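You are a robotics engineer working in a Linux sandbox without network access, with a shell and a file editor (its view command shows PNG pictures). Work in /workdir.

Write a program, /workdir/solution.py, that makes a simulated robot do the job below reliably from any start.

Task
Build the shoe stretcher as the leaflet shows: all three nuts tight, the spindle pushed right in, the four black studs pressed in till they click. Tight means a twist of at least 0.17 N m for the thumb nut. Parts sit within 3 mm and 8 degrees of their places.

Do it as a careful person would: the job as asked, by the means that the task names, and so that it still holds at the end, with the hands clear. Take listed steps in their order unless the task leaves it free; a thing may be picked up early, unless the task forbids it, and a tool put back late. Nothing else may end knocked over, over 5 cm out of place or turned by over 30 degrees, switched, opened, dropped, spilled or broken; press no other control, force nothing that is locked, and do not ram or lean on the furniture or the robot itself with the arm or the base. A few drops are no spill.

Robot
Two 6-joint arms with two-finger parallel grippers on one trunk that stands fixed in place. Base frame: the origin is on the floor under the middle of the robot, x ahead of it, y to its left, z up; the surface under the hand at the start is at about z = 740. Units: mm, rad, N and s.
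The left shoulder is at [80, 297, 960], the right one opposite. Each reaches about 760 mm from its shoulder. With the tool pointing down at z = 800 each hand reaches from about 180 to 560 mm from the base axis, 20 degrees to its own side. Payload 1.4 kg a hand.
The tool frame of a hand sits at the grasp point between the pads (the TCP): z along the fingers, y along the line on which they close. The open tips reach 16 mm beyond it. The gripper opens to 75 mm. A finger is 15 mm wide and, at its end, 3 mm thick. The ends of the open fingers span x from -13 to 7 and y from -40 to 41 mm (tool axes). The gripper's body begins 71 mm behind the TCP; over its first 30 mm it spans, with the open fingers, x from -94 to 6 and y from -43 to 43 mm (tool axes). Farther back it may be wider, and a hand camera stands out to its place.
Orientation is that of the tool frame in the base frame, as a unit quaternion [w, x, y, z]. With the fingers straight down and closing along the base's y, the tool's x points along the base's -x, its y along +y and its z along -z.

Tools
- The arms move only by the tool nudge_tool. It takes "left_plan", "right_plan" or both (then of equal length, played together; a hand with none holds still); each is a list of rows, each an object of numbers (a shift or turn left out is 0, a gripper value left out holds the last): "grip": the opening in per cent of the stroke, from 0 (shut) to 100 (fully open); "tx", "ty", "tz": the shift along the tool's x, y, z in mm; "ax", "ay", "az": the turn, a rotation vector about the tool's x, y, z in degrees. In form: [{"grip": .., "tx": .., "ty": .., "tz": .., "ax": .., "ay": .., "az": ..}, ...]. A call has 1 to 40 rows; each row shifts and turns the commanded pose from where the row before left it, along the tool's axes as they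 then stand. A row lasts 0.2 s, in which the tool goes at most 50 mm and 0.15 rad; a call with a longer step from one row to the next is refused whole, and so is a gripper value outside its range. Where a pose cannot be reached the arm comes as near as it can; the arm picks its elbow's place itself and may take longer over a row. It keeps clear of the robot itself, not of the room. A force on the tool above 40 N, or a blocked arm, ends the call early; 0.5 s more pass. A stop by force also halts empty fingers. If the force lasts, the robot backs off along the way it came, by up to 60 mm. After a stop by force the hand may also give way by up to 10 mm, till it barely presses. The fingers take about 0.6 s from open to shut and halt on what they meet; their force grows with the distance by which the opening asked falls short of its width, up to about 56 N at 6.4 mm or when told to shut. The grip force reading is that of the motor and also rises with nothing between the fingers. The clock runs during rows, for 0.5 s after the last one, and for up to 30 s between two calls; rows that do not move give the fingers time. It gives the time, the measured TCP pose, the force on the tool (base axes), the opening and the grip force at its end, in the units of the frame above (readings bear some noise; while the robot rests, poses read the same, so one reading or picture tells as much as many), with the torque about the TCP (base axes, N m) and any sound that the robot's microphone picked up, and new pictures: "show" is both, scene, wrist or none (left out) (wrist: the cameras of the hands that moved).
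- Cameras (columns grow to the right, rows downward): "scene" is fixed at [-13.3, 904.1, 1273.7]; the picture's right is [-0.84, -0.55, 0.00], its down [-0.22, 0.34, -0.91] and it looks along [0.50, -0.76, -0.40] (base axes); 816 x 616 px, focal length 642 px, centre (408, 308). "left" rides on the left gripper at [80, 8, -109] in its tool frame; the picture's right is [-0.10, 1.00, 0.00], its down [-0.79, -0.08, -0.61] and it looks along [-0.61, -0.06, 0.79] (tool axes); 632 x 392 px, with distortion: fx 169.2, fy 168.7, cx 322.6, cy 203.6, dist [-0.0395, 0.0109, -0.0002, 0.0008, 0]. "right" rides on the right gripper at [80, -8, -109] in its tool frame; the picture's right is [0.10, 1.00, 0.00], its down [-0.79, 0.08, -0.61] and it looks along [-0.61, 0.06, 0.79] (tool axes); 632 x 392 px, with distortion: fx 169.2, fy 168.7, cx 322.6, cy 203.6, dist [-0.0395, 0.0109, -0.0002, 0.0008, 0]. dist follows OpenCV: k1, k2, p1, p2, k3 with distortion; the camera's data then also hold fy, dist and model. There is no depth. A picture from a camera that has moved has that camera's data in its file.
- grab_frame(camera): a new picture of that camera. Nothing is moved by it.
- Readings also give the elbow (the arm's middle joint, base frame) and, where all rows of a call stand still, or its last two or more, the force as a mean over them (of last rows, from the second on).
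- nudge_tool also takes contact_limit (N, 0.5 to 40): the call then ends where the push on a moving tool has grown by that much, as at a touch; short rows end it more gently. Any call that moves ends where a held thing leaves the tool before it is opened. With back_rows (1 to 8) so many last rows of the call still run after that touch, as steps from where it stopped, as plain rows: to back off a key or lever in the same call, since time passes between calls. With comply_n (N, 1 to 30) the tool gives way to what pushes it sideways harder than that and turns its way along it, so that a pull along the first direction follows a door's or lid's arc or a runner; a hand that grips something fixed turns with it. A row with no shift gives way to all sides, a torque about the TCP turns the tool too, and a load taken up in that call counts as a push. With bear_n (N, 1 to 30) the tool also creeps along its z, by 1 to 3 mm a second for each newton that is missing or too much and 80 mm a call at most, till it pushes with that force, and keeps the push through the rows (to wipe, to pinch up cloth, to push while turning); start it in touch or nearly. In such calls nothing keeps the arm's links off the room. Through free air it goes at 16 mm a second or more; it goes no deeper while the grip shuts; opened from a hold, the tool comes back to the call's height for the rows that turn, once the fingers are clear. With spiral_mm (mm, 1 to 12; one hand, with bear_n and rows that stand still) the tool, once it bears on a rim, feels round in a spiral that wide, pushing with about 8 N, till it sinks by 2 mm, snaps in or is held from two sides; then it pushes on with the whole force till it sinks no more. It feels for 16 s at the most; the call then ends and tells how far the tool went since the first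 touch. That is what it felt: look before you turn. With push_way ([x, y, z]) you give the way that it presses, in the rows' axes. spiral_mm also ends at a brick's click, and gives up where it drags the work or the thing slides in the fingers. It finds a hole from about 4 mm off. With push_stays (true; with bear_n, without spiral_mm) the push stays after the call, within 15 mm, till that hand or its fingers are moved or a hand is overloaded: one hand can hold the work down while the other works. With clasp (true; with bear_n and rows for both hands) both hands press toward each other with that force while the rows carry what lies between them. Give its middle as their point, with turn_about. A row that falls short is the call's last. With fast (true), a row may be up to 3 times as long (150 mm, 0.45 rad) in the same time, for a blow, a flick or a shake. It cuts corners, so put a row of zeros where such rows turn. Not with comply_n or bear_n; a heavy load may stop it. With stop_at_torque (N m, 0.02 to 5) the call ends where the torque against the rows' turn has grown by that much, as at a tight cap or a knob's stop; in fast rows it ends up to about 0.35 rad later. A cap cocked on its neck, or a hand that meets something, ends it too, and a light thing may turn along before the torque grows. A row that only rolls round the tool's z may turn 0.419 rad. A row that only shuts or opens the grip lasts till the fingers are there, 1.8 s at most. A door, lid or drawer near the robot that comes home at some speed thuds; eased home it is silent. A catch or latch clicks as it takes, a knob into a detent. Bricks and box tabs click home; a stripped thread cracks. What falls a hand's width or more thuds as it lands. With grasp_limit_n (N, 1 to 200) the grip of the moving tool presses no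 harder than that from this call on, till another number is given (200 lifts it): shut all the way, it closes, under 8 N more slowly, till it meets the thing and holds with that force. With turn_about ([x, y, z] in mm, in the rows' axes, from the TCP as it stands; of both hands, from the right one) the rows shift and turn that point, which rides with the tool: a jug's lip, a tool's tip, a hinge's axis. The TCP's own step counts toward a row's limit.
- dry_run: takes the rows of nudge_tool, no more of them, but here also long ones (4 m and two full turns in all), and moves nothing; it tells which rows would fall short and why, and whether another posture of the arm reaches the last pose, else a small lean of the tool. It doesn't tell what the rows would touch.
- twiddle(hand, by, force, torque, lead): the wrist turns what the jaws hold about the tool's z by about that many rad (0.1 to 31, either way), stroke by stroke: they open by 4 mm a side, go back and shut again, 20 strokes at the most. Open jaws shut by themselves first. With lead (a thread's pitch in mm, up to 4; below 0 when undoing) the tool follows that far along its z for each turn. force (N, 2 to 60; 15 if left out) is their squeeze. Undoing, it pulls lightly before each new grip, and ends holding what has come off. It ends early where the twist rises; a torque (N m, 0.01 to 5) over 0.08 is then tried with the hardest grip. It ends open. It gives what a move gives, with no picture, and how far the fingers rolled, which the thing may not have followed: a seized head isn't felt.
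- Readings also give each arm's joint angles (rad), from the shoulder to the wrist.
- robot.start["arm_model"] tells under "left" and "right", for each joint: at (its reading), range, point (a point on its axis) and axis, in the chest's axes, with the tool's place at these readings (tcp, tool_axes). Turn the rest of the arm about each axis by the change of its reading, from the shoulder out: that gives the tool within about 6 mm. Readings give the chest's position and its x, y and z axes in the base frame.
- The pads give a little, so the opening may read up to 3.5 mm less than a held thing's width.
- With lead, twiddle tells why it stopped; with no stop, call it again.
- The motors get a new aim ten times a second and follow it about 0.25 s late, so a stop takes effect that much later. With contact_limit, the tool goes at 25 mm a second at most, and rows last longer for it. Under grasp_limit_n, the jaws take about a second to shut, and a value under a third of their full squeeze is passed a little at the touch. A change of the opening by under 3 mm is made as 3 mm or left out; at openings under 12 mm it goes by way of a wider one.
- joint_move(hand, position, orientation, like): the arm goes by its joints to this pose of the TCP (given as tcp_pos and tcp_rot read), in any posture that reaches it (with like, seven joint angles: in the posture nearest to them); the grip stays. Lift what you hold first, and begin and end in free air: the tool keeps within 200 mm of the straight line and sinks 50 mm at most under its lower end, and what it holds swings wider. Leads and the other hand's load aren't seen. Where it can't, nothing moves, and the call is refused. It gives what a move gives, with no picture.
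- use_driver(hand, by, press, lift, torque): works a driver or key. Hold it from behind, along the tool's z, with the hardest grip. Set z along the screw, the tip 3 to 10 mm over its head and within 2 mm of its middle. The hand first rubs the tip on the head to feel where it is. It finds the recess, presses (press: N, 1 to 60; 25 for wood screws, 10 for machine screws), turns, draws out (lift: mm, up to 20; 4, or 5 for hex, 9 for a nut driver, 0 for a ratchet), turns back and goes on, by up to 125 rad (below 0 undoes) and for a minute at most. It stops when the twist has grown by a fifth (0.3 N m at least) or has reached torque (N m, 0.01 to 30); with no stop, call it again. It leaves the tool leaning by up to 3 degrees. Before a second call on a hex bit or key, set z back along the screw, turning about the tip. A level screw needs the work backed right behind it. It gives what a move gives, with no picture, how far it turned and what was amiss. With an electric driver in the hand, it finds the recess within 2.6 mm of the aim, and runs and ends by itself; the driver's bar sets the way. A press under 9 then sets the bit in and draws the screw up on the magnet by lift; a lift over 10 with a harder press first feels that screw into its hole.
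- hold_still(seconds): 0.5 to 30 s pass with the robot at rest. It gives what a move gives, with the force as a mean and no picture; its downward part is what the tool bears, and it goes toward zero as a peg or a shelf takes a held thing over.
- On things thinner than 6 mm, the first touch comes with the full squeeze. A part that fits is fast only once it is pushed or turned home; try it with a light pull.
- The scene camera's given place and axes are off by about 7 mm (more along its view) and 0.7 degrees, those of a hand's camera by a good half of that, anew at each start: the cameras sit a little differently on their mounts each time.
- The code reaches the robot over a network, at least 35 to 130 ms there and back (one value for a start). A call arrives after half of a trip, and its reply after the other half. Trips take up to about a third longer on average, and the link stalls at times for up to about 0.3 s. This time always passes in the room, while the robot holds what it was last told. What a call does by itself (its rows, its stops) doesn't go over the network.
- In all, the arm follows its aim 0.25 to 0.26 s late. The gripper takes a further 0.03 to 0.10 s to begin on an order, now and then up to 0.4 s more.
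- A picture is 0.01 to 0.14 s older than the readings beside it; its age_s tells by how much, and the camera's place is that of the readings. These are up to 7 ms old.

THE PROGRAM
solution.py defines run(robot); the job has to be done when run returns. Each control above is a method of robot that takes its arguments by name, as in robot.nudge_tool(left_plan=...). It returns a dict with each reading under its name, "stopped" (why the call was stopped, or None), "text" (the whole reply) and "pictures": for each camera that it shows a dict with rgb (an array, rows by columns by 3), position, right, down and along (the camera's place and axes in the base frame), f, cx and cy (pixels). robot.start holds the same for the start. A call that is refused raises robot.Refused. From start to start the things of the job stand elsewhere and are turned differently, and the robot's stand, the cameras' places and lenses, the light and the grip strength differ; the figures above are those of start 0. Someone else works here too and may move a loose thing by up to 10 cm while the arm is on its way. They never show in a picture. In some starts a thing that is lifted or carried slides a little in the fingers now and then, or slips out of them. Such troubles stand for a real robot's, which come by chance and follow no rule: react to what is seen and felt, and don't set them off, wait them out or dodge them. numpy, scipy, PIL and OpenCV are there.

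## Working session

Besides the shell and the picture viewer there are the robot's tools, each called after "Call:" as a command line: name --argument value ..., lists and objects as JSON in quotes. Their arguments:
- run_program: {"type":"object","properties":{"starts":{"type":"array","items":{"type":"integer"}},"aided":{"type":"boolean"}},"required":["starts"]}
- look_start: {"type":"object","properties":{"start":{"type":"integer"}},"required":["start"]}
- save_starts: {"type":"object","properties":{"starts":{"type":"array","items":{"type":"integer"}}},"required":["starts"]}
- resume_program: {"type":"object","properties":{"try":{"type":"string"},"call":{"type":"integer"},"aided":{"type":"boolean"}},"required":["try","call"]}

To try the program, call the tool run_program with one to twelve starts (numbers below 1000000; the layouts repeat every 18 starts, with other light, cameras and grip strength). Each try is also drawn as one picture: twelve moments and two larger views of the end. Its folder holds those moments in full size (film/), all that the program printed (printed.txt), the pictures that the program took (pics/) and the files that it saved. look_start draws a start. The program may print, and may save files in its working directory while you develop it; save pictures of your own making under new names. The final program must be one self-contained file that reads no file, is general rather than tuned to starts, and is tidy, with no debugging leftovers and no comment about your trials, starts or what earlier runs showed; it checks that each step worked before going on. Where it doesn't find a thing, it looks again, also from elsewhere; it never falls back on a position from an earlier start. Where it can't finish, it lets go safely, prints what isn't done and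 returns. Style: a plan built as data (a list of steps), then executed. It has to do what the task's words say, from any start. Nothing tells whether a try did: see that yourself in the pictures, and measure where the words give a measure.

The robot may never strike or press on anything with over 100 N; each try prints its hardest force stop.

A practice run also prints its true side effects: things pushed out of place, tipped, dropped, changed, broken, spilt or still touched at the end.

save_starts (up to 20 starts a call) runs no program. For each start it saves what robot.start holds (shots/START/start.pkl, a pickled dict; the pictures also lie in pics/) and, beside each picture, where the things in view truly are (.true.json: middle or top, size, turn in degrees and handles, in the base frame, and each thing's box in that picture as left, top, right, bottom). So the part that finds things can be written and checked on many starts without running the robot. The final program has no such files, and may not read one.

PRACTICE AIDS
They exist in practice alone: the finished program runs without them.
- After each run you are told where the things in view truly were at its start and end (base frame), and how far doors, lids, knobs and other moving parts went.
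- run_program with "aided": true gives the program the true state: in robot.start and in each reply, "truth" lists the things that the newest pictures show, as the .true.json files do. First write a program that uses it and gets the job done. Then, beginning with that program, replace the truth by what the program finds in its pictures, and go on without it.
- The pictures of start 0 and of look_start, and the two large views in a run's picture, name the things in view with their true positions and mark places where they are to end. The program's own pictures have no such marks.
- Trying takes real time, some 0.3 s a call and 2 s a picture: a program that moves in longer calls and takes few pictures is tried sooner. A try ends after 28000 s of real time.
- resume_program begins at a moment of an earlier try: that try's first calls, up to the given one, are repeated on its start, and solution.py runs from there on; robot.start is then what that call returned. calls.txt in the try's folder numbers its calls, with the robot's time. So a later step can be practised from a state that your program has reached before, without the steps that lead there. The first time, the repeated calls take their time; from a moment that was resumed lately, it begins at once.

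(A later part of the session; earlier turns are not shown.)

```bash
cd /workdir; cat src/p9_build.py
```

```text
# ---------------------------------------------------------------- building

@dataclass
class Seat:
    """A part's place in the frame's axes, and heights above it: where the part first meets the work, where the
    fingers let go, and where it then rests. The seat moves with the toe blocks named as its guides. A pocket has
    a corner, given as a direction, into which the part is slid. A part that is hidden in its seat is tapped down;
    one that clicks is pressed until it does."""
    kind: str
    place: np.ndarray
    entry: float
    release: float = 0.0
    rest: float = 0.0
    pivot: tuple = (0, 0, 0)
    guides: tuple = ()
    corner: tuple = None
    tapped: bool = False
    clicks: bool = False
    way_out: tuple = (0, 0, 1)


TOE_PLACES = {"left toe": shift(80, 22, 4), "right toe": shift(80, -22, 4)}
PECKS = [(r * np.cos(2.4 * k), r * np.sin(2.4 * k), 0.8 * r * np.sin(1.7 * k)) for k in range(25) for r in [0.35 * k ** 0.5]]
BORE_PECKS = (0, 0, 2.5, -2.5, 5, -5, 1.2, -1.2)
PRESSES = [(0, 0, -newtons) for newtons in (19, 25, 30)]
RUBS = [(x, y, -4) for x, y in ((2.5, 0), (-2.5, 0), (0, 2.5), (0, -2.5), (0, 0))]
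FINGERTIP, NUT_GRIP, NUT_OPENING, NUT_PRESS = 16, 20.5, 32, -16 * Z
TIGHT, SLIPPING, SPINDLE_PUSH = 0.31, 0.23, 4


class Builder(Bench):
    """The operations that put the stretcher together."""

    def spot(self, seat):
        frame, place = self.frame(), seat.place.copy()
        guided = [t.local @ inverse(TOE_PLACES[t.kind]) @ place for t in frame.riders() if t.kind in seat.guides]
        place[:2, 3] = np.mean(guided or [place], axis=0)[:2, 3]
        return frame.pose() @ place

    def offset(self, thing, seat):
        """How far a thing's pivot is from where it is to end, in the frame's axes."""
        return carry(inverse(self.spot(seat)), carry(thing.pose(), seat.pivot)) - seat.pivot

    def homes(self):
        yield from super().homes()
        if self.seat and self.world.named("frame"):
            seat = self.seat
            heights = np.arange(seat.rest, seat.entry + 2, max(3, seat.entry / 18))
            yield seat.kind, self.frame(), [self.spot(seat) @ shift(*np.multiply(seat.way_out, h)) for h in heights]

    def occupant(self, seat):
        self.seat = seat
        self.complete()
        return next((t for t in self.frame().riders() if t.kind == seat.kind and norm(self.offset(t, seat)[1:2]) < 5
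                     and (t.kind == "spindle" or norm(self.offset(t, seat)[:2]) < 5)), None)

    def sight(self, hand, *things):
        """Sees how the frame and the hand's load now lie."""
        frame = self.frame()
        seen = hand.look(frame, *filter(None, [*things, hand.load]))
        if seen[0] is False and frame.score < 0.35:
            self.world.lose(frame)
            raise Trouble("the frame has been moved")

    def bring_to(self, seat, stations):
        """Gives the hand that holds a part for this seat, and the turn of the part that it is to keep."""
        twins = SHAPES[seat.kind].twins()
        hand, goal = self.bring(lambda: self.nearest(seat.kind, self.spot(seat)[:3, 3]),
                                lambda: [[self.spot(seat) @ T @ twin for T in stations] for twin in twins])
        return hand, min(twins, key=lambda twin: gap_between(self.spot(seat) @ twin, goal[0])[1])

    def press(self, hand, seat, tool, forces):
        """Pushes at a tool pose with these forces, given in the frame's axes, or until a click; then eases off
        without pulling. Gives how far above the pose the tool has got."""
        for force in forces:
            hand.go([tool], 5, force=self.spot(seat)[:3, :3] @ force)
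            if seat.clicks and self.world.clicked:
                break
        height = hand.pose()[2, 3] - tool[2, 3]
        hand.go([shift(z=min(height, 0)) @ tool], 10, force=-2 * Z)
        return height

    def insert(self, seat):
        """Lowers a part onto its seat. Where it lands on a rim, it is raised and tried again."""
        hand, twin = self.bring_to(seat, [shift(z=seat.release), shift(z=seat.entry)])
        thing, drift, height = hand.load, np.zeros(3), seat.entry
        lowest = seat.release - (1 if seat.release > seat.rest else 5)

        def tool(height, aside=shift()):
            return self.spot(seat) @ shift(*height * Z - drift) @ aside @ twin @ inverse(thing.local)

        def go(pace, *tools, force=(0, 0, 0)):
            if not hand.go(tools, pace, force=self.spot(seat)[:3, :3] @ force):
                raise Trouble(f"the hand cannot follow with the {seat.kind}")
            return self.offset(thing, seat)

        def look():
            self.frame().unsettle(self.frame().play(1, 1.5))
            self.sight(hand)
            return self.offset(thing, seat)[2]

        self.move(hand, tool(height + 16))
        self.sight(hand)
        go(4, tool(height + 6))
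        self.sight(hand)
        drift += 0.75 * (self.offset(thing, seat) - (height + 6) * Z)
        for attempt, (x, y, yaw) in enumerate(PECKS):
            aim, aside = height - 7, shift(x, y) @ spin(Z, yaw, seat.pivot)
            if attempt % 6 == 5:
                go(5, tool(height + 8))
                hand.reset_aim()
                self.sight(hand)
            if seat.corner and height > seat.entry - 3:
                way = unit(seat.corner) * (1, (-1) ** attempt, 1)
                lean, square = spin(np.cross(Z, way), 7), spin(Z, yaw)
                back = shift(*-4.5 * way) @ lean @ square
                go(4, tool(height + 8), tool(height + 6, back), tool(height - 3, back))
                go(3, tool(height - 2, lean @ square), tool(height - 4, square), force=2.2 * way - Z)
                go(4, tool(aim))
                height = look()
            else:
                *landed, height = go(5, *[tool(height + 8), tool(height + 5, aside)][:2 * attempt], tool(aim, aside))
                drift[:2] += 0.3 * (np.array(landed) - (x, y)) * (height > aim + 4.5)
            if seat.clicks:
                if height < seat.entry - 1.8:
                    self.press(hand, seat, tool(1, aside), PRESSES[:2])
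                    if self.world.clicked or (look() < 2.5 and norm(self.offset(thing, seat)[:2]) < 2):
                        return hand, twin
                height = seat.entry
                continue
            while height < max(aim + 4.5, seat.release + 2.5) and aim > lowest:
                aim = max(min(height - 16, aim - 4), lowest)
                height = go(5, tool(aim))[2]
            if height < seat.release + 2.5:
                return hand, twin
        raise Trouble(f"the {seat.kind} did not go in")

    def leave(self, hand, seat, twin):
        """Lets go of a part in its seat; True if it is seen to be right down."""
        thing, frame = hand.load, self.frame()
        self.let_go(hand, 8)
        thing.place(self.spot(seat) @ shift(z=seat.rest) @ twin, scatter(0.7, 0.7), frame)
        frame.unsettle(frame.play(1, 1))
        if seat.tapped:
            return seat.clicks and self.world.clicked
        self.sight(hand)
        poses = [self.spot(seat) @ shift(z=height) @ twin for height in np.arange(seat.rest, seat.entry + 2, 3)]
        if not self.world.choose(hand, hand.view, thing, poses, scatter(1, 0.6)):
            self.world.lose(thing)
            raise Trouble(f"the {seat.kind} is not on its seat")
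        return self.offset(thing, seat)[2] < seat.rest + 2

    def tap(self, seat):
        """Presses on a part in its seat with the closed fingertips; True if it is then right down."""
        thing = self.occupant(seat)
        top, terrain = thing.shape.vertices[:, 2].max() + FINGERTIP, self.terrain(thing)

        def tool(yaw, height):
            return tool_pose(carry(self.spot(seat), Z * (top + height)), yaw)

        def cost(hand, yaw):
            reach = reach_cost(hand, np.array([tool(yaw, -15), tool(yaw, 30)])).max()
            turn = gap_between(hand.pose(), tool(yaw, 0))[1] / 90
            return reach + turn + min(terrain.cost(0, tool(yaw, 1), 0), 5) + hand.parked + self.whim(1)[0]

        hand, yaw = min(itertools.product(self.hands, range(0, 360, 15)), key=lambda option: cost(*option))
        self.move(hand, tool(yaw, self.offset(thing, seat)[2] + 14), 0)
        self.sight(hand)
        hand.ease(tool(yaw, seat.rest - 9), 4)
        height = carry(inverse(self.spot(seat)), hand.pose()[:3, 3])[2] - top
        if height > -5.5:
            height += self.press(hand, seat, tool(yaw, height), PRESSES if seat.clicks else RUBS)
        hand.go([tool(yaw, height + 3), tool(yaw, height + 30)], 10)
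        self.frame().unsettle(self.frame().play(1, 2))
        if height < -5.5:
            self.world.lose(thing)
            raise Trouble(f"the {seat.kind} is not on its seat")
        down = height < seat.rest + (4 if seat.corner else 2.3)
        thing.local = shift(z=(not down) * (height - self.offset(thing, seat)[2])) @ thing.local
        return self.world.clicked if seat.clicks else down

    def fit(self, seat):
        """Puts a part on its seat. One that is there but cannot be pressed down is taken off and put on anew."""
        self.world.clicked &= self.setbacks > 0
        thing = self.occupant(seat)
        if not self.frame().riders() and not self.at_site():
            self.lay_frame()
        elif self.overhangs() or not (self.setbacks % 2 or seat.clicks):
            self.straighten()
        if thing and (seat.clicks and self.world.clicked or self.tap(seat)):
            return
        if thing:
            thing.place(thing.pose(), scatter(1, 1))
        hand, twin = self.insert(seat)
        if not self.leave(hand, seat, twin) and not self.tap(seat):
            raise Trouble(f"the {seat.kind} did not go right down")

    def stroke_for(self, seat):
        """The hand that can turn a nut farthest at one go, and the tool's yaws along that stroke."""
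        centre, options = carry(self.spot(seat), Z * NUT_GRIP), []
        for hand, span in itertools.product(self.hands, (200, 160, 120, 80)):
            bearing = np.arctan2(*(centre - arm_base(hand.side))[1::-1]) / DEG
            for middle in (0, 60, -60):
                yaws = bearing + middle + np.linspace(span / 2, -span / 2, span // 20 + 1)
                cost = reach_cost(hand, np.array([tool_pose(centre + Z * z, yaw) for yaw in yaws for z in (-15, 30)]))
                gap = platform_gap(np.array([hand.reading_for(tool_pose(centre, yaw), NUT_PRESS) for yaw in yaws])).min()
                cost = cost.mean() - span / 40 + 0.5 * hand.parked + max(15 - gap, 0) / 4 + 2 * self.whim(1)[0]
                options.append((cost, len(options), hand, yaws))
        cost, _, hand, yaws = min(options)
        if np.isinf(cost):
            raise Trouble("a nut is out of reach")
        return hand, yaws

    def tighten(self, seat):
        """Spins a nut down stroke by stroke, and tightens it while pressing the frame onto the table."""
        self.fit(seat)
        nut, (hand, yaws) = self.occupant(seat), self.stroke_for(seat)

        def tool(yaw, lower=0.0):
            return tool_pose(carry(self.spot(seat), Z * (height + NUT_GRIP - lower)), yaw)

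        height = self.offset(nut, seat)[2]
        self.move(hand, tool(yaws[0], -25), NUT_OPENING)
        for _ in range(round(7 * 360 / np.ptp(yaws))):
            hand.reset_aim()
            self.frame().unsettle(self.frame().play(1.5, 1.5))
            nut.unsettle(scatter(0.1, (0.1, 0.1, 0.3)))
            self.sight(hand, nut)
            if self.overhangs():
                raise Trouble("the frame has turned over the table's edge")
            height = max(self.offset(nut, seat)[2], 0)
            hand.go([tool(yaws[0])], 6)
            free_strokes = int((height - 0.7) * 360 / np.ptp(yaws))
            for _ in range(np.clip(free_strokes, 1, 4)):
                if free_strokes > 0:
                    hand.drive([hand.aim] + [hand.reading_for(tool(yaw, 1.5)) for yaw in yaws[1:]], 60, 0, fast=True)
                elif self.bear_and_turn(hand, tool, yaws):
                    return self.let_go(hand, 10)
                if abs(hand.opening + 1 - PINCHES["nut"][0].width) > 4:
                    raise Trouble("the fingers are not round the nut")
                if free_strokes < 1:
                    hand.grip(NUT_OPENING)
                sunk = min(np.ptp(yaws) / 360, height)
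                nut.local, height = shift(z=-sunk) @ nut.local, height - sunk
                hand.drive([hand.aim] + [hand.reading_for(tool(yaw, -1)) for yaw in yaws[-2::-1]], 60, NUT_OPENING, fast=True)
        raise Trouble("a nut did not get tight")

    @staticmethod
    def bear_and_turn(hand, tool, yaws):
        """One stroke under pressure, in small steps once it meets resistance; True if the nut is tight."""
        def turn(pace, *yaws, **options):
            if not hand.go([tool(yaw, 1) for yaw in yaws], pace, force=NUT_PRESS, **options) and not hand.stopped:
                raise Trouble("the hand cannot follow the nut round")

        hand.drive([hand.aim, hand.reading_for(tool(yaws[0], 1), NUT_PRESS)], 8, 0)
        turn(30, *yaws[1:], stop_at_torque=0.1)
        yaw, twists = (yaw_of(hand.pose() @ DOWN) - yaws.mean() + 180) % 360 - 180 + yaws.mean(), [0, 0, hand.torque[2]]
        if yaw > yaws[-1] + 5:
            turn(8, yaw)
        while not (tight := twists[-1] >= TIGHT or min(twists[-3:]) >= SLIPPING) and yaw > yaws[-1] + 5:
            yaw = max(yaw - (16 if twists[-1] < 0.12 else 8), yaws[-1])
            turn(20, yaw)
            twists.append(hand.torque[2])
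        hand.drive([hand.reading_for(tool(yaw + 2.5, 1), NUT_PRESS), hand.reading_for(tool(yaw + 2.5))], 8)
        return tight

    def watcher(self, hand):
        """Takes the free hand to where it sees the frame's toe end, and gives it."""
        for other, T in self.viewpoints(carry(self.frame().pose(), (150, 0, 0)), 1):
            other.travel(T, self.terrain(), 75)
            return other
        return hand

    def watch(self, watcher):
        """Follows the frame, which the work may have pushed about."""
        frame = self.frame()
        frame.unsettle(frame.play(1, 4))
        if watcher.look(frame) == [False]:
            self.world.track(watcher, watcher.view, frame, (20, 40))

    def feed(self, hand, watcher, seat, twin, depths):
        """Pushes the spindle along its bore to these distances from home. Where it catches and pushes the frame
        away, its tip is swept up and down a little aside. True if it got to all of them."""
        spindle, side = hand.load, 0

        def push(*stations):
            hand.go([self.spot(seat) @ shift(depth, side, up) @ twin @ inverse(spindle.local) for depth, up in stations], 8)
            self.watch(watcher)
            return self.offset(spindle, seat)[0]

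        for depth in depths:
            for attempt, side in enumerate(np.add(side, BORE_PECKS)):
                sweep = [(depth - 20, 0), (depth - 5, -2), (depth - 4, 7), (depth - 2, -7), (depth - 1, 4)]
                if push(*sweep * (attempt > 0), (depth, 0)) > depth - 6.5:
                    break
            else:
                push((depth - 25, 0))
                return False
        return True

    def push_spindle(self, seat):
        """Feeds the spindle through the heel by its rod, then pushes it home by its handle."""
        if not self.occupant(seat):
            if not self.setbacks % 2:
                self.straighten((20, 7))
            hand, twin = self.bring_to(seat, [shift(-196), shift(-89)])
            spindle = hand.load
            self.move(hand, self.spot(seat) @ shift(-196, 0, 20) @ twin @ inverse(spindle.local))
            watcher = self.watcher(hand)
            self.watch(watcher)
            hand.go([self.spot(seat) @ shift(-196, 0, up) @ twin @ inverse(spindle.local) for up in (12, 0)], 5)
            self.sight(hand)
            if not self.feed(hand, watcher, seat, twin, (-172, -89)) and self.offset(spindle, seat)[0] < -176:
                raise Trouble("the spindle did not go into the heel block")
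            self.let_go(hand, 20)
            spindle.place(spindle.pose(), scatter(1, 1), self.frame())
        spindle = self.occupant(seat)
        spindle.local = spindle.shape.alike(spindle.local, np.eye(4))
        hand = self.seize(spindle, self.spot(seat))
        hand.look(self.frame(), spindle)
        watcher = self.watcher(hand)
        self.watch(watcher)
        if self.feed(hand, watcher, seat, np.eye(4), [depth for depth in (-46, -4) if depth > self.offset(spindle, seat)[0]]):
            home, way = self.spot(seat) @ inverse(spindle.local), self.spot(seat)[:3, 0]
            hand.go([shift(z=up) @ home for up in (0, 4, -4, 2, 0)], 3, force=SPINDLE_PUSH * way)
            hand.go([hand.pose()], 6, force=way)
            self.watch(watcher)
        self.let_go(hand, 14)
        spindle.place(self.spot(seat) @ shift(min(self.offset(spindle, seat)[0], 0)), scatter(0.5, (2, 0.5, 0.5)), self.frame())
        self.frame().unsettle(self.frame().play(2, 5))
        self.sight(hand, spindle)
        if self.offset(spindle, seat)[0] < -2:
            raise Trouble("the spindle is not right in")


# ---------------------------------------------------------------- the plan

def toe_seat(kind, side):
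    return Seat(kind, TOE_PLACES[kind], 47, pivot=(TOE_HOLE[0], side * TOE_HOLE[1], 0))


def nut_seat(x, y, z):
    return Seat("nut", shift(x, y, z), 12, 6, 6)


def stud_seat(toe, side, x, y, z):
    return Seat("stud", TOE_PLACES[toe] @ shift(x, side * y, z - 6), 6, 1.5, guides=(toe,), tapped=True, clicks=True)


TOES = {"right toe": -1, "left toe": 1}
PLAN = [
    ("look over the table", Builder.survey),
    ("lay the frame", Builder.lay_frame),
    *((f"fit the {toe} block", Builder.fit, toe_seat(toe, side)) for toe, side in TOES.items()),
    ("fit the wedge", Builder.fit, Seat("wedge", shift(71, 0, 4), 36, 10, guides=tuple(TOES), corner=(-1, 1, 0), tapped=True)),
    ("fit the bearing", Builder.fit, Seat("bearing", shift(27.3, 0, 4), 31, 13, guides=tuple(TOES), corner=(1, 2, 0), tapped=True)),
    ("fit the heel block", Builder.fit, Seat("heel", shift(-92.1, 0, 4), 46, pivot=(2.1, 13.5, 0))),
    ("fit the link plate", Builder.fit, Seat("link", shift(27, 0, 35), 16, 10, tapped=True)),
    ("tighten the right nut", Builder.tighten, nut_seat(27, -24, 39)),
    ("tighten the left nut", Builder.tighten, nut_seat(27, 24, 39)),
    ("tighten the heel nut", Builder.tighten, nut_seat(-90, 13.5, 38)),
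    ("push the spindle in", Builder.push_spindle, Seat("spindle", shift(-47, 0, 18.3), 170, way_out=(-1, 0, 0))),
    *((f"press the {row} stud into the {toe} block", Builder.fit, stud_seat(toe, side, *socket))
      for row, socket in zip(("rear", "front"), TOE_SOCKETS) for toe, side in TOES.items()),
]
ATTEMPTS = 8


def carry_out(builder, name, operation, *details):
    """Does one step, beginning it again after each setback. True when it is done."""
    for builder.setbacks in range(ATTEMPTS):
        try:
            if builder.setbacks:
                builder.recover()
            operation(builder, *details)
            print(f"Done: {name}.")
            return True
        except (Trouble, ArithmeticError, LookupError, ValueError) as trouble:
            print(f"Setback ({name}): {trouble}.")
    return False


def run(robot):
    builder = Builder(robot)
    for number, step in enumerate(PLAN):
        if not carry_out(builder, *step):
            print("Not done:", "; ".join(name for name, *_ in PLAN[number:]))
            break
    builder.withdraw()
```

```bash
cd /workdir; cat dev/ed.py; cat w/t5.py; cat w/t2.py; cat dev/rp.py; cat src/hook.py | head -170
```

```text
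def sub(p,*pairs):
    p='/workdir/src/'+p+'.py'*(not p.endswith('.py')); s=open(p).read()
    for a,b in pairs:
        if isinstance(a,tuple):
            i=s.index(a[0]); j=s.index(a[1],i) if a[1] else len(s); s=s[:i]+b+s[j:]
        else:
            assert s.count(a)==1,(p,a,s.count(a)); s=s.replace(a,b)
    open(p,'w').write(s)
import sys,pickle; sys.path.insert(0,'/workdir/dev')
from core import *
np.set_printoptions(precision=2,suppress=True,linewidth=200)
D=pickle.load(open('/workdir/w/spin.pk','rb')); V=[]
for run,n,p,P,tone,T,sc in D:
    v=View(p); v.pose=P; v.sort_colours(tone); V.append((v,T,[({'f1':FINGERS[1],'f-1':FINGERS[-1],'palm':PALM}[k],S) for k,S in sc]))
def shape(pr,rod=3.85):
    return Shape([(lathe_x([(rod,pr[0][1]-1),(rod,117.7),(2.1,120.2)],16),STEEL),(lathe_x(pr[:2]),RED),(lathe_x(pr[1:]),RED)],crease=70,axis=X)
def stats(sh):
    rows=[];sc=[]
    for v,T,s in V:
        F=v.refine(sh,T,scatter(.4,1.),s); o=v.outline(sh,F,s); sc.append(v.agreement(o))
        if len(o.points)<20: continue
        off,st=v.edges(o,2.5); mm=norm(o.points-v.pose[:3,3])/v.focal[0]; loc=carry(inverse(F),o.points)
        rows.append(np.c_[loc[:,0],norm(loc[:,1:]),off*mm,st,o.colour,off,mm][o.rim])
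    return np.vstack(rows),np.array(sc)
if __name__=='__main__':
  for pr in ([(8.3,-64),(8.7,-74),(12.35,-95),(12.2,-112),(10.7,-116),(7,-119.7)],):
    R,sc=stats(shape(pr)); print(sc,np.median(sc))
    for a,b in zip(*(lambda e:(e[:-1],e[1:]))([-121,-119.5,-117,-114,-111,-106,-100,-95,-90,-85,-80,-75,-70,-65.2,-64,-57,0,50,100,117,121])):
        m=(R[:,0]>=a)&(R[:,0]<b)&(R[:,3]>.05)&(R[:,6]<1.6)
        if m.sum()>5: print(a,b,m.sum(),np.percentile(R[m,2],[25,50,75]),np.median(R[m,3]).round(2))
import sys,os; sys.path.insert(0,'/workdir/dev'); import lg
os.makedirs('/workdir/w/rp',exist_ok=True); os.chdir('/workdir/w/rp')
exec(open('/workdir/solution.py').read())
def state(run,ck):
    LOG=lg.load(run); tap=Tap(lg.Fake(LOG,ck)); return unpack(tap,f'/workdir/runs/{run}/ck/{ck:04d}.pkl')[2]
exec(open('/workdir/'+sys.argv[1]).read())
# offline replay of a run from a checkpoint with the current dev build: rp.py run ck [python snippet file]
import sys,os; sys.path.insert(0,'/workdir/dev'); import lg
RUN,ck=sys.argv[1],int(sys.argv[2]); os.makedirs('/workdir/w/rp'+os.environ.get('D',''),exist_ok=True); os.chdir('/workdir/w/rp'+os.environ.get('D',''))
if os.path.exists('trace.txt'): os.remove('trace.txt')
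exec(open('/workdir/solution.py').read())
LOG=lg.load(RUN,True); fake=lg.Fake(LOG,ck)
def truth_at(n,kind): return [t for e in LOG if e[0]==n for t in e[3].get('truth',[]) if NAMES.get(t['name'])==kind]
if len(sys.argv)>3: exec(open(os.path.join('/workdir',sys.argv[3])).read())
try: run(fake,f'/workdir/runs/{RUN}/ck/{ck:04d}.pkl' if ck else None)
except SystemExit as e: print(e)
TR=open('trace.txt','a',buffering=1)
def tr(*a): print(*a,file=TR)
class Tap:
    def __init__(s,robot):
        s.robot=robot; s.start=robot.start; s.Refused=robot.Refused; s.n=0; s.last=robot.start; s.truth=list(robot.start.get('truth',[])); s.replay=getattr(robot,'__dict__',{}).get('replay')
        s.f=None if s.replay else open('log.pk','wb'); s.dump('start',{},robot.start)
    def dump(s,name,k,r):
        if s.f:
            r=dict(r); r['pictures']={c:{**p,'rgb':cv2.imencode('.png',np.asarray(p['rgb']),[16,1])[1]} for c,p in (r.get('pictures') or {}).items()}
            pickle.dump((s.n,name,k,r),s.f); s.f.flush()
    def __getattr__(s,name):
        def f(**k):
            try: r=getattr(s.robot,name)(**k)
            except s.Refused as e:
                s.n+=1; tr(f'#{s.n} REFUSED',name,e); s.dump(name,k,{'refused':str(e)}); raise
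            s.n+=1; s.dump(name,k,r)
            if time.time()-T0>WALL and not s.replay: print('WALL LIMIT at',s.n); tr('WALL LIMIT'); raise Stop()
            if 'left_tcp_pos' in r: s.last=r
            if r.get('truth'): s.truth=r['truth']
            ex=[l for l in r['text'].split('\n') if l.strip() and not any(l.startswith(k) for k in ['t:','left_','right_','chest','left joints allow','right joints allow'])]
            if ex and name!='grab_frame': tr('#%d'%s.n,name,' | '.join(ex)[:200])
            return r
        return f
def N(b): return '#%d'%(b.hands[0].robot.n if hasattr(b,'hands') else b.robot.n)
def wrap(cls,name,before=None,after=None):
    old=getattr(cls,name)
    def f(s,*a,**k):
        if before: before(s,*a,**k)
        r=old(s,*a,**k)
        if after: after(s,r,*a,**k)
        return r
    setattr(cls,name,f)
def overlay(h,view):
    w=h.world
    if os.environ.get('NOV'): return
    os.makedirs('v',exist_ok=True)
    cv2.imwrite('v/%04d.jpg'%h.robot.n,drawview(view,[(t.shape,t.pose()) for t in w.things if t.kind!='leaflet' and norm(t.middle()-view.pose[:3,3])<600],2,[b for a in w.arms for b in a.bodies()])[:560],[1,88])
def hstate(h): return f'F{h.force.round()} Mz{h.torque[2]:.2f} w{h.opening:.1f} lag{h.aim[:3,3]-h.reading[:3,3]}'
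VIEWS=bool(os.environ.get('VIEWS'))
def miss(h,t):
    c=[u for u in h.robot.truth if NAMES.get(u['name'])==t.kind]
    if not c or t is not h.load: return ''
    u=min(c,key=lambda u:norm(t.middle()-u['centre'])); T=t.pose()
    return ' (dz%.0f tilt%.0f/%.0f)'%(t.middle()[2]-u['centre'][2],np.arccos(min(abs(T[2,2]),1))/DEG if t.kind!='spindle' else np.arcsin(T[2,0])/DEG,u['tilt'])
def _looked(h,r,*wanted):
    tr(N(h),' look',h.name[0],' '.join(f'{t.kind}:{str(o)[0]}{t.score:.2f}'+miss(h,t) for t,o in zip(wanted,r)))
    if VIEWS or False in r: overlay(h,h.view)
wrap(Hand,'look',after=_looked)
def _observed(w,r,arm,view,kinds,fallen=False,area=None):
    tr(N(arm),' observe',kinds if len(kinds)<5 else 'all',fallen,' '.join(f'{t.kind[:5]}{t.score:.2f}' for t in w.things if t.kind in kinds and not t.holder))
    if VIEWS or len(kinds)<5: overlay(arm,view)
wrap(World,'observe',after=_observed)
def _chose(w,r,arm,view,t,poses,doubt,*a):
    tr(N(arm),' choose',t.kind,r,'%.2f'%t.score,'moved',move_of(inverse(poses[0])@t.pose())/np.repeat([DEG,1],3))
    if VIEWS or not r: overlay(arm,view)
wrap(World,'choose',after=_chose)
wrap(World,'lose',before=lambda w,t:tr(N(w.arms[0]),' LOST',t.kind,show(t.pose())))
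wrap(Routes,'first',after=lambda s,r:tr(N(r[0]),'plan',s.thing.kind,show(s.thing.pose()),r[0].name,showtool(s.thing.pose()@r[1].tool),'skew%.0f'%gap_between(r[1].tool,r[1].square)[1],'w%.0f o%.0f'%(r[1].width,r[2])))
wrap(Bench,'grasp',after=lambda b,r,h,t,g:tr(N(b),' grasped',t.kind,hstate(h),'off',(inverse(t.pose()@g.tool)@h.pose())[:3,3]))
wrap(Bench,'set_down',before=lambda b,h,T:tr(N(b),' set_down',h.load.kind,show(T)))
wrap(Bench,'choose_site',after=lambda b,r:tr(N(b),' site',show(r)))
wrap(Builder,'leave',after=lambda b,r,h,s,tw:tr(N(b),' left',s.kind,r,b.offset(b.occupant(s),s) if b.occupant(s) else None,'frame',show(b.frame().pose())))
wrap(Builder,'tap',after=lambda b,r,s:tr(N(b),' tapped',s.kind,r))
def _eased(h,r,goal,pace):
    b,seat=CUR.get('b'),CUR.get('seat')
    if seat and h.opening<2: tr(N(h),'  tip',carry(inverse(b.spot(seat)),carry(h.pose(),Z*16))-Z*SHAPES[seat.kind].vertices[:,2].max(),hstate(h))
wrap(Hand,'ease',after=_eased)
CUR={}
def _drove(h,r,aims,pace,opening=None,**k):
    b,seat=CUR.get('b'),CUR.get('seat')
    if pace<35 and seat and b.world.named('frame') and (h.load or (seat.kind=='nut' and 15<h.opening<25)):
        t=h.load or next((t for t in b.frame().riders() if t.kind==seat.kind and norm(b.offset(t,seat)[:2])<5),None)
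        if t and t.kind==seat.kind and (norm(b.offset(t,seat)[:2])<15 or t.kind=='spindle'): tr(N(h),'   ',hstate(h),'off',b.offset(t,seat),'yaw%.0f'%yaw_of(h.pose()@DOWN))
wrap(Hand,'drive',after=_drove)
class _P(pickle.Pickler):
    def persistent_id(s,o):
        if isinstance(o,Tap): return ('robot',)
        if isinstance(o,Shape):
            for k,v in SHAPES.items():
                if v is o: return ('shape',k)
        if isinstance(o,View): return ('none',)
        if isinstance(o,type) and globals().get(o.__name__) is o and o.__module__==Thing.__module__: return ('cls',o.__name__)
class _U(pickle.Unpickler):
    def persistent_load(s,p): return {'robot':lambda:s.robot,'shape':lambda:SHAPES[p[1]],'none':lambda:None,'cls':lambda:globals()[p[1]]}[p[0]]()
def _key(r): return '/workdir/w/ck/%.1f_%.1f_%.1f.pkl'%(r['t'],sum(r['left_tcp_pos']),sum(r['right_tcp_pos']))
def unpack(tap,name):
    u=_U(open(name,'rb')); u.robot=tap; tap.n,number,attempt,b=u.load(); return number,attempt,b
def carry_out(builder,name,operation,*details,first=0):
    tap=builder.hands[0].robot; CUR.update(b=builder,seat=details[0] if details else None)
    for builder.setbacks in range(first,ATTEMPTS):
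        number=[s[0] for s in PLAN].index(name)
        tr(f'=== #{tap.n} t{tap.last["t"]:.0f} cpu{time.process_time():.0f}',name,builder.setbacks)
        if not tap.replay:
            os.makedirs('ck',exist_ok=True)
            for fn in (_key(tap.last),'ck/%04d.pkl'%tap.n):
                with open(fn,'wb') as f: _P(f).dump((tap.n,number,builder.setbacks,builder))
        try:
            if builder.setbacks: builder.recover()
            operation(builder,*details); return True
        except (Trouble, ArithmeticError, LookupError, ValueError) as trouble:
            if not isinstance(trouble,Trouble):
                import traceback; tr('CRASH',traceback.format_exc()); print('CRASH')
            tr(N(builder),'SETBACK',trouble); print(N(builder),name,':',trouble)
    return False
def run(robot,ck=None):
    try: run_(robot,ck)
    except Stop: pass
    import resource; print('rss',resource.getrusage(resource.RUSAGE_SELF).ru_maxrss//1024,'wall',round(time.time()-T0))
def run_(robot,ck=None):
    tap=Tap(robot); number=attempt=0
    if not ck and tap.start['t']:
        num=lambda n:np.array(os.path.basename(n)[:-4].split('_'),float)
        ck='/workdir/w/ck/'+min(os.listdir('/workdir/w/ck'),key=lambda n:np.abs(num(n)-num(_key(tap.start))).sum()); print('restored',ck[14:],_key(tap.start)[14:])
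    if ck: number,attempt,builder=unpack(tap,ck)
    else: builder=Builder(tap)
    if START>=1000 and START<2000 and not ck: return drop_test(builder,tap)
    if START>=2000 and START<3000 and not ck: return far_test(builder,tap)
    for step in PLAN[number:STOP_AT]:
        if not carry_out(builder,*step,first=attempt): print('NOT DONE from',step[0]); break
        attempt=0
    else: print('ALL DONE')
    builder.withdraw(); print('t',tap.last['t'],'calls',tap.n,'cpu',round(time.process_time()))
STOP_AT=None; T0=time.time(); WALL=4500
class Stop(BaseException): pass
try: START=int(os.getcwd().split('_start')[-1])
except ValueError: START=-1
def far_test(b,tap):
    PLAN.append(('far',None)); carry_out(b,*PLAN[0])
    far=lambda:[t for t in b.world.things if t.kind in PARTS[1:] and not t.holder and min(norm((t.middle()-arm_base(s))[:2]) for s in (1,-1))>590]
    def fetch(b):
        b.put_away(); b.complete()
        while far():
            t=far()[0]; b.bring(lambda:b.nearest(t.kind,t.middle()),list); print('fetched',t.kind,tap.n); b.complete()
    print('ok' if carry_out(b,'far',fetch) else 'FAILED'); b.withdraw()
DROPS=[['link','stud','left toe','nut','wedge'],['spindle','nut','right toe','stud','link'],['heel','stud','bearing','link','left toe','nut']]
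def drop_test(b,tap):
    b.survey(); CUR.update(b=b,seat=None); rng=np.random.default_rng(START)
    for kind in DROPS[START%3]:
        tr(f'=== #{tap.n} t{tap.last["t"]:.0f} drop',kind); b.setbacks=0
        try:
            goal=lambda:[[flat(x,y,yaw,TABLE+40)] for x,y in((380,150),(380,-150)) for yaw in range(0,360,60)]
            h,g=b.bring(lambda:b.nearest(kind,np.array([350,0,740])),goal)
            stops=Routes(b,h.load,[]).stops; spot=stops[0][:3,3]; T=h.pose(); T[:3,3]=(*spot[:2],TABLE+65)
            T=T@spin(Y,rng.uniform(-25,25))@spin(X,rng.uniform(-15,15))
            b.move(h,T); h.drive([shift(*rng.normal(size=2)*12)@h.aim],40,h.opening+20)
            if h.load: h.drop()
        except Trouble as e: tr(N(b),'SETBACK',e)
        for b.setbacks in (1,2):
            with open('ck/%04d.pkl'%tap.n,'wb') as f: _P(f).dump((tap.n,0,0,b))
            try:
                b.recover(); lost=list(b.world.lost)
                b.complete(); t=b.nearest(kind,lost[0] if lost else np.array([350,0,740])); tr(N(b),'FOUND',kind,show(t.pose()),[(u['centre'],u['tilt']) for u in tap.truth if NAMES.get(u['name'])==kind])
                h,g=b.bring(lambda:b.nearest(kind,t.middle()),goal); tr(N(b),'RECOVERED',kind); print('recovered',kind)
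                if kind=='stud': b.move(h,flat(300,-420*h.side*-1,0,TABLE+5)@inverse(h.load.local)); t=h.load; b.let_go(h,10); b.world.forget(t); COUNTS[kind]-=1
                else: b.put_away()
                break
            except Trouble as e:
                tr(N(b),'SETBACK',e); print(kind,e)
                if 'not found' in str(e): COUNTS[kind]-=1; b.world.lost.clear(); break
    b.withdraw()
os.makedirs('ck',exist_ok=True)
```

```bash
cd /workdir; ls runs | tail -20; ls runs/028*/ 2>/dev/null | head -30; cat dev/tru.py; cat dev/pic.py
```

```text
027_start23
027_start24
027_start27
027_start32
027_start43
027_start44
027_start48
027_start49
028_start38
028_start40
028_start41
028_start46
028_start47
028_start50
028_start51
028_start52
028_start53
028_start61
028_start62
028_start67
runs/028_start38/:
calls.txt
ck
film
film.png
log.pk
pics
printed.txt
solution.py
trace.txt
v

runs/028_start40/:
calls.txt
ck
film
film.png
log.pk
pics
printed.txt
solution.py
trace.txt
v

runs/028_start41/:
calls.txt
ck
film
film.png
log.pk
# tru.py run word from to : changes in the true place of things whose name has the word
import sys; sys.path.insert(0,'/workdir/dev'); import lg, numpy as np
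run,word,a,b=sys.argv[1],sys.argv[2],int(sys.argv[3]),int(sys.argv[4]); tol=float(sys.argv[5]) if len(sys.argv)>5 else 2.5; seen=[]
for e in lg.load(run):
    for t in e[3].get('truth',[]) or []:
        if word in t['name']:
            c=np.r_[t['centre'],t['tilt']/3]
            if not any(np.abs(c-s).max()<tol for s in seen):
                seen.append(c)
                if a<=e[0]<=b: print('#%d'%e[0],*[int(x) for x in t['centre']],'t%d'%t['tilt'],end=' | ')
print()
# usage: pic.py run n1 n2 ... [-c x0,y0,x1,y1] [-s scale] [-w cols]
import sys,cv2,numpy as np; sys.path.insert(0,'/workdir/dev'); import lg
a=sys.argv[1:]; opt={'-c':'190,60,450,260','-s':'2.4','-w':'2'}
for k in list(opt):
    if k in a: i=a.index(k); opt[k]=a[i+1]; del a[i:i+2]
x0,y0,x1,y1=map(int,opt['-c'].split(',')); sc=float(opt['-s']); ims=[]; L=None
for n in a:
    if '_' in n: L={e[0]:e for e in lg.load(n) if e[3].get('pictures')}; continue
    e=L[min(L,key=lambda m:abs(m-int(n)))]
    im=cv2.imdecode(list(e[3]['pictures'].values())[0]['rgb'],-1)[y0:y1,x0:x1,::-1]
    im=cv2.resize(im,None,fx=sc,fy=sc,interpolation=cv2.INTER_CUBIC); cv2.putText(im,str(e[0]),(3,18),0,.6,(0,0,255),2); ims.append(im)
w=min(int(opt['-w']),len(ims)); ims+=[ims[0]*0]*(-len(ims)%w)
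cv2.imwrite('/workdir/w/a.jpg',np.vstack([np.hstack(ims[i:i+w]) for i in range(0,len(ims),w)]),[1,90])
```

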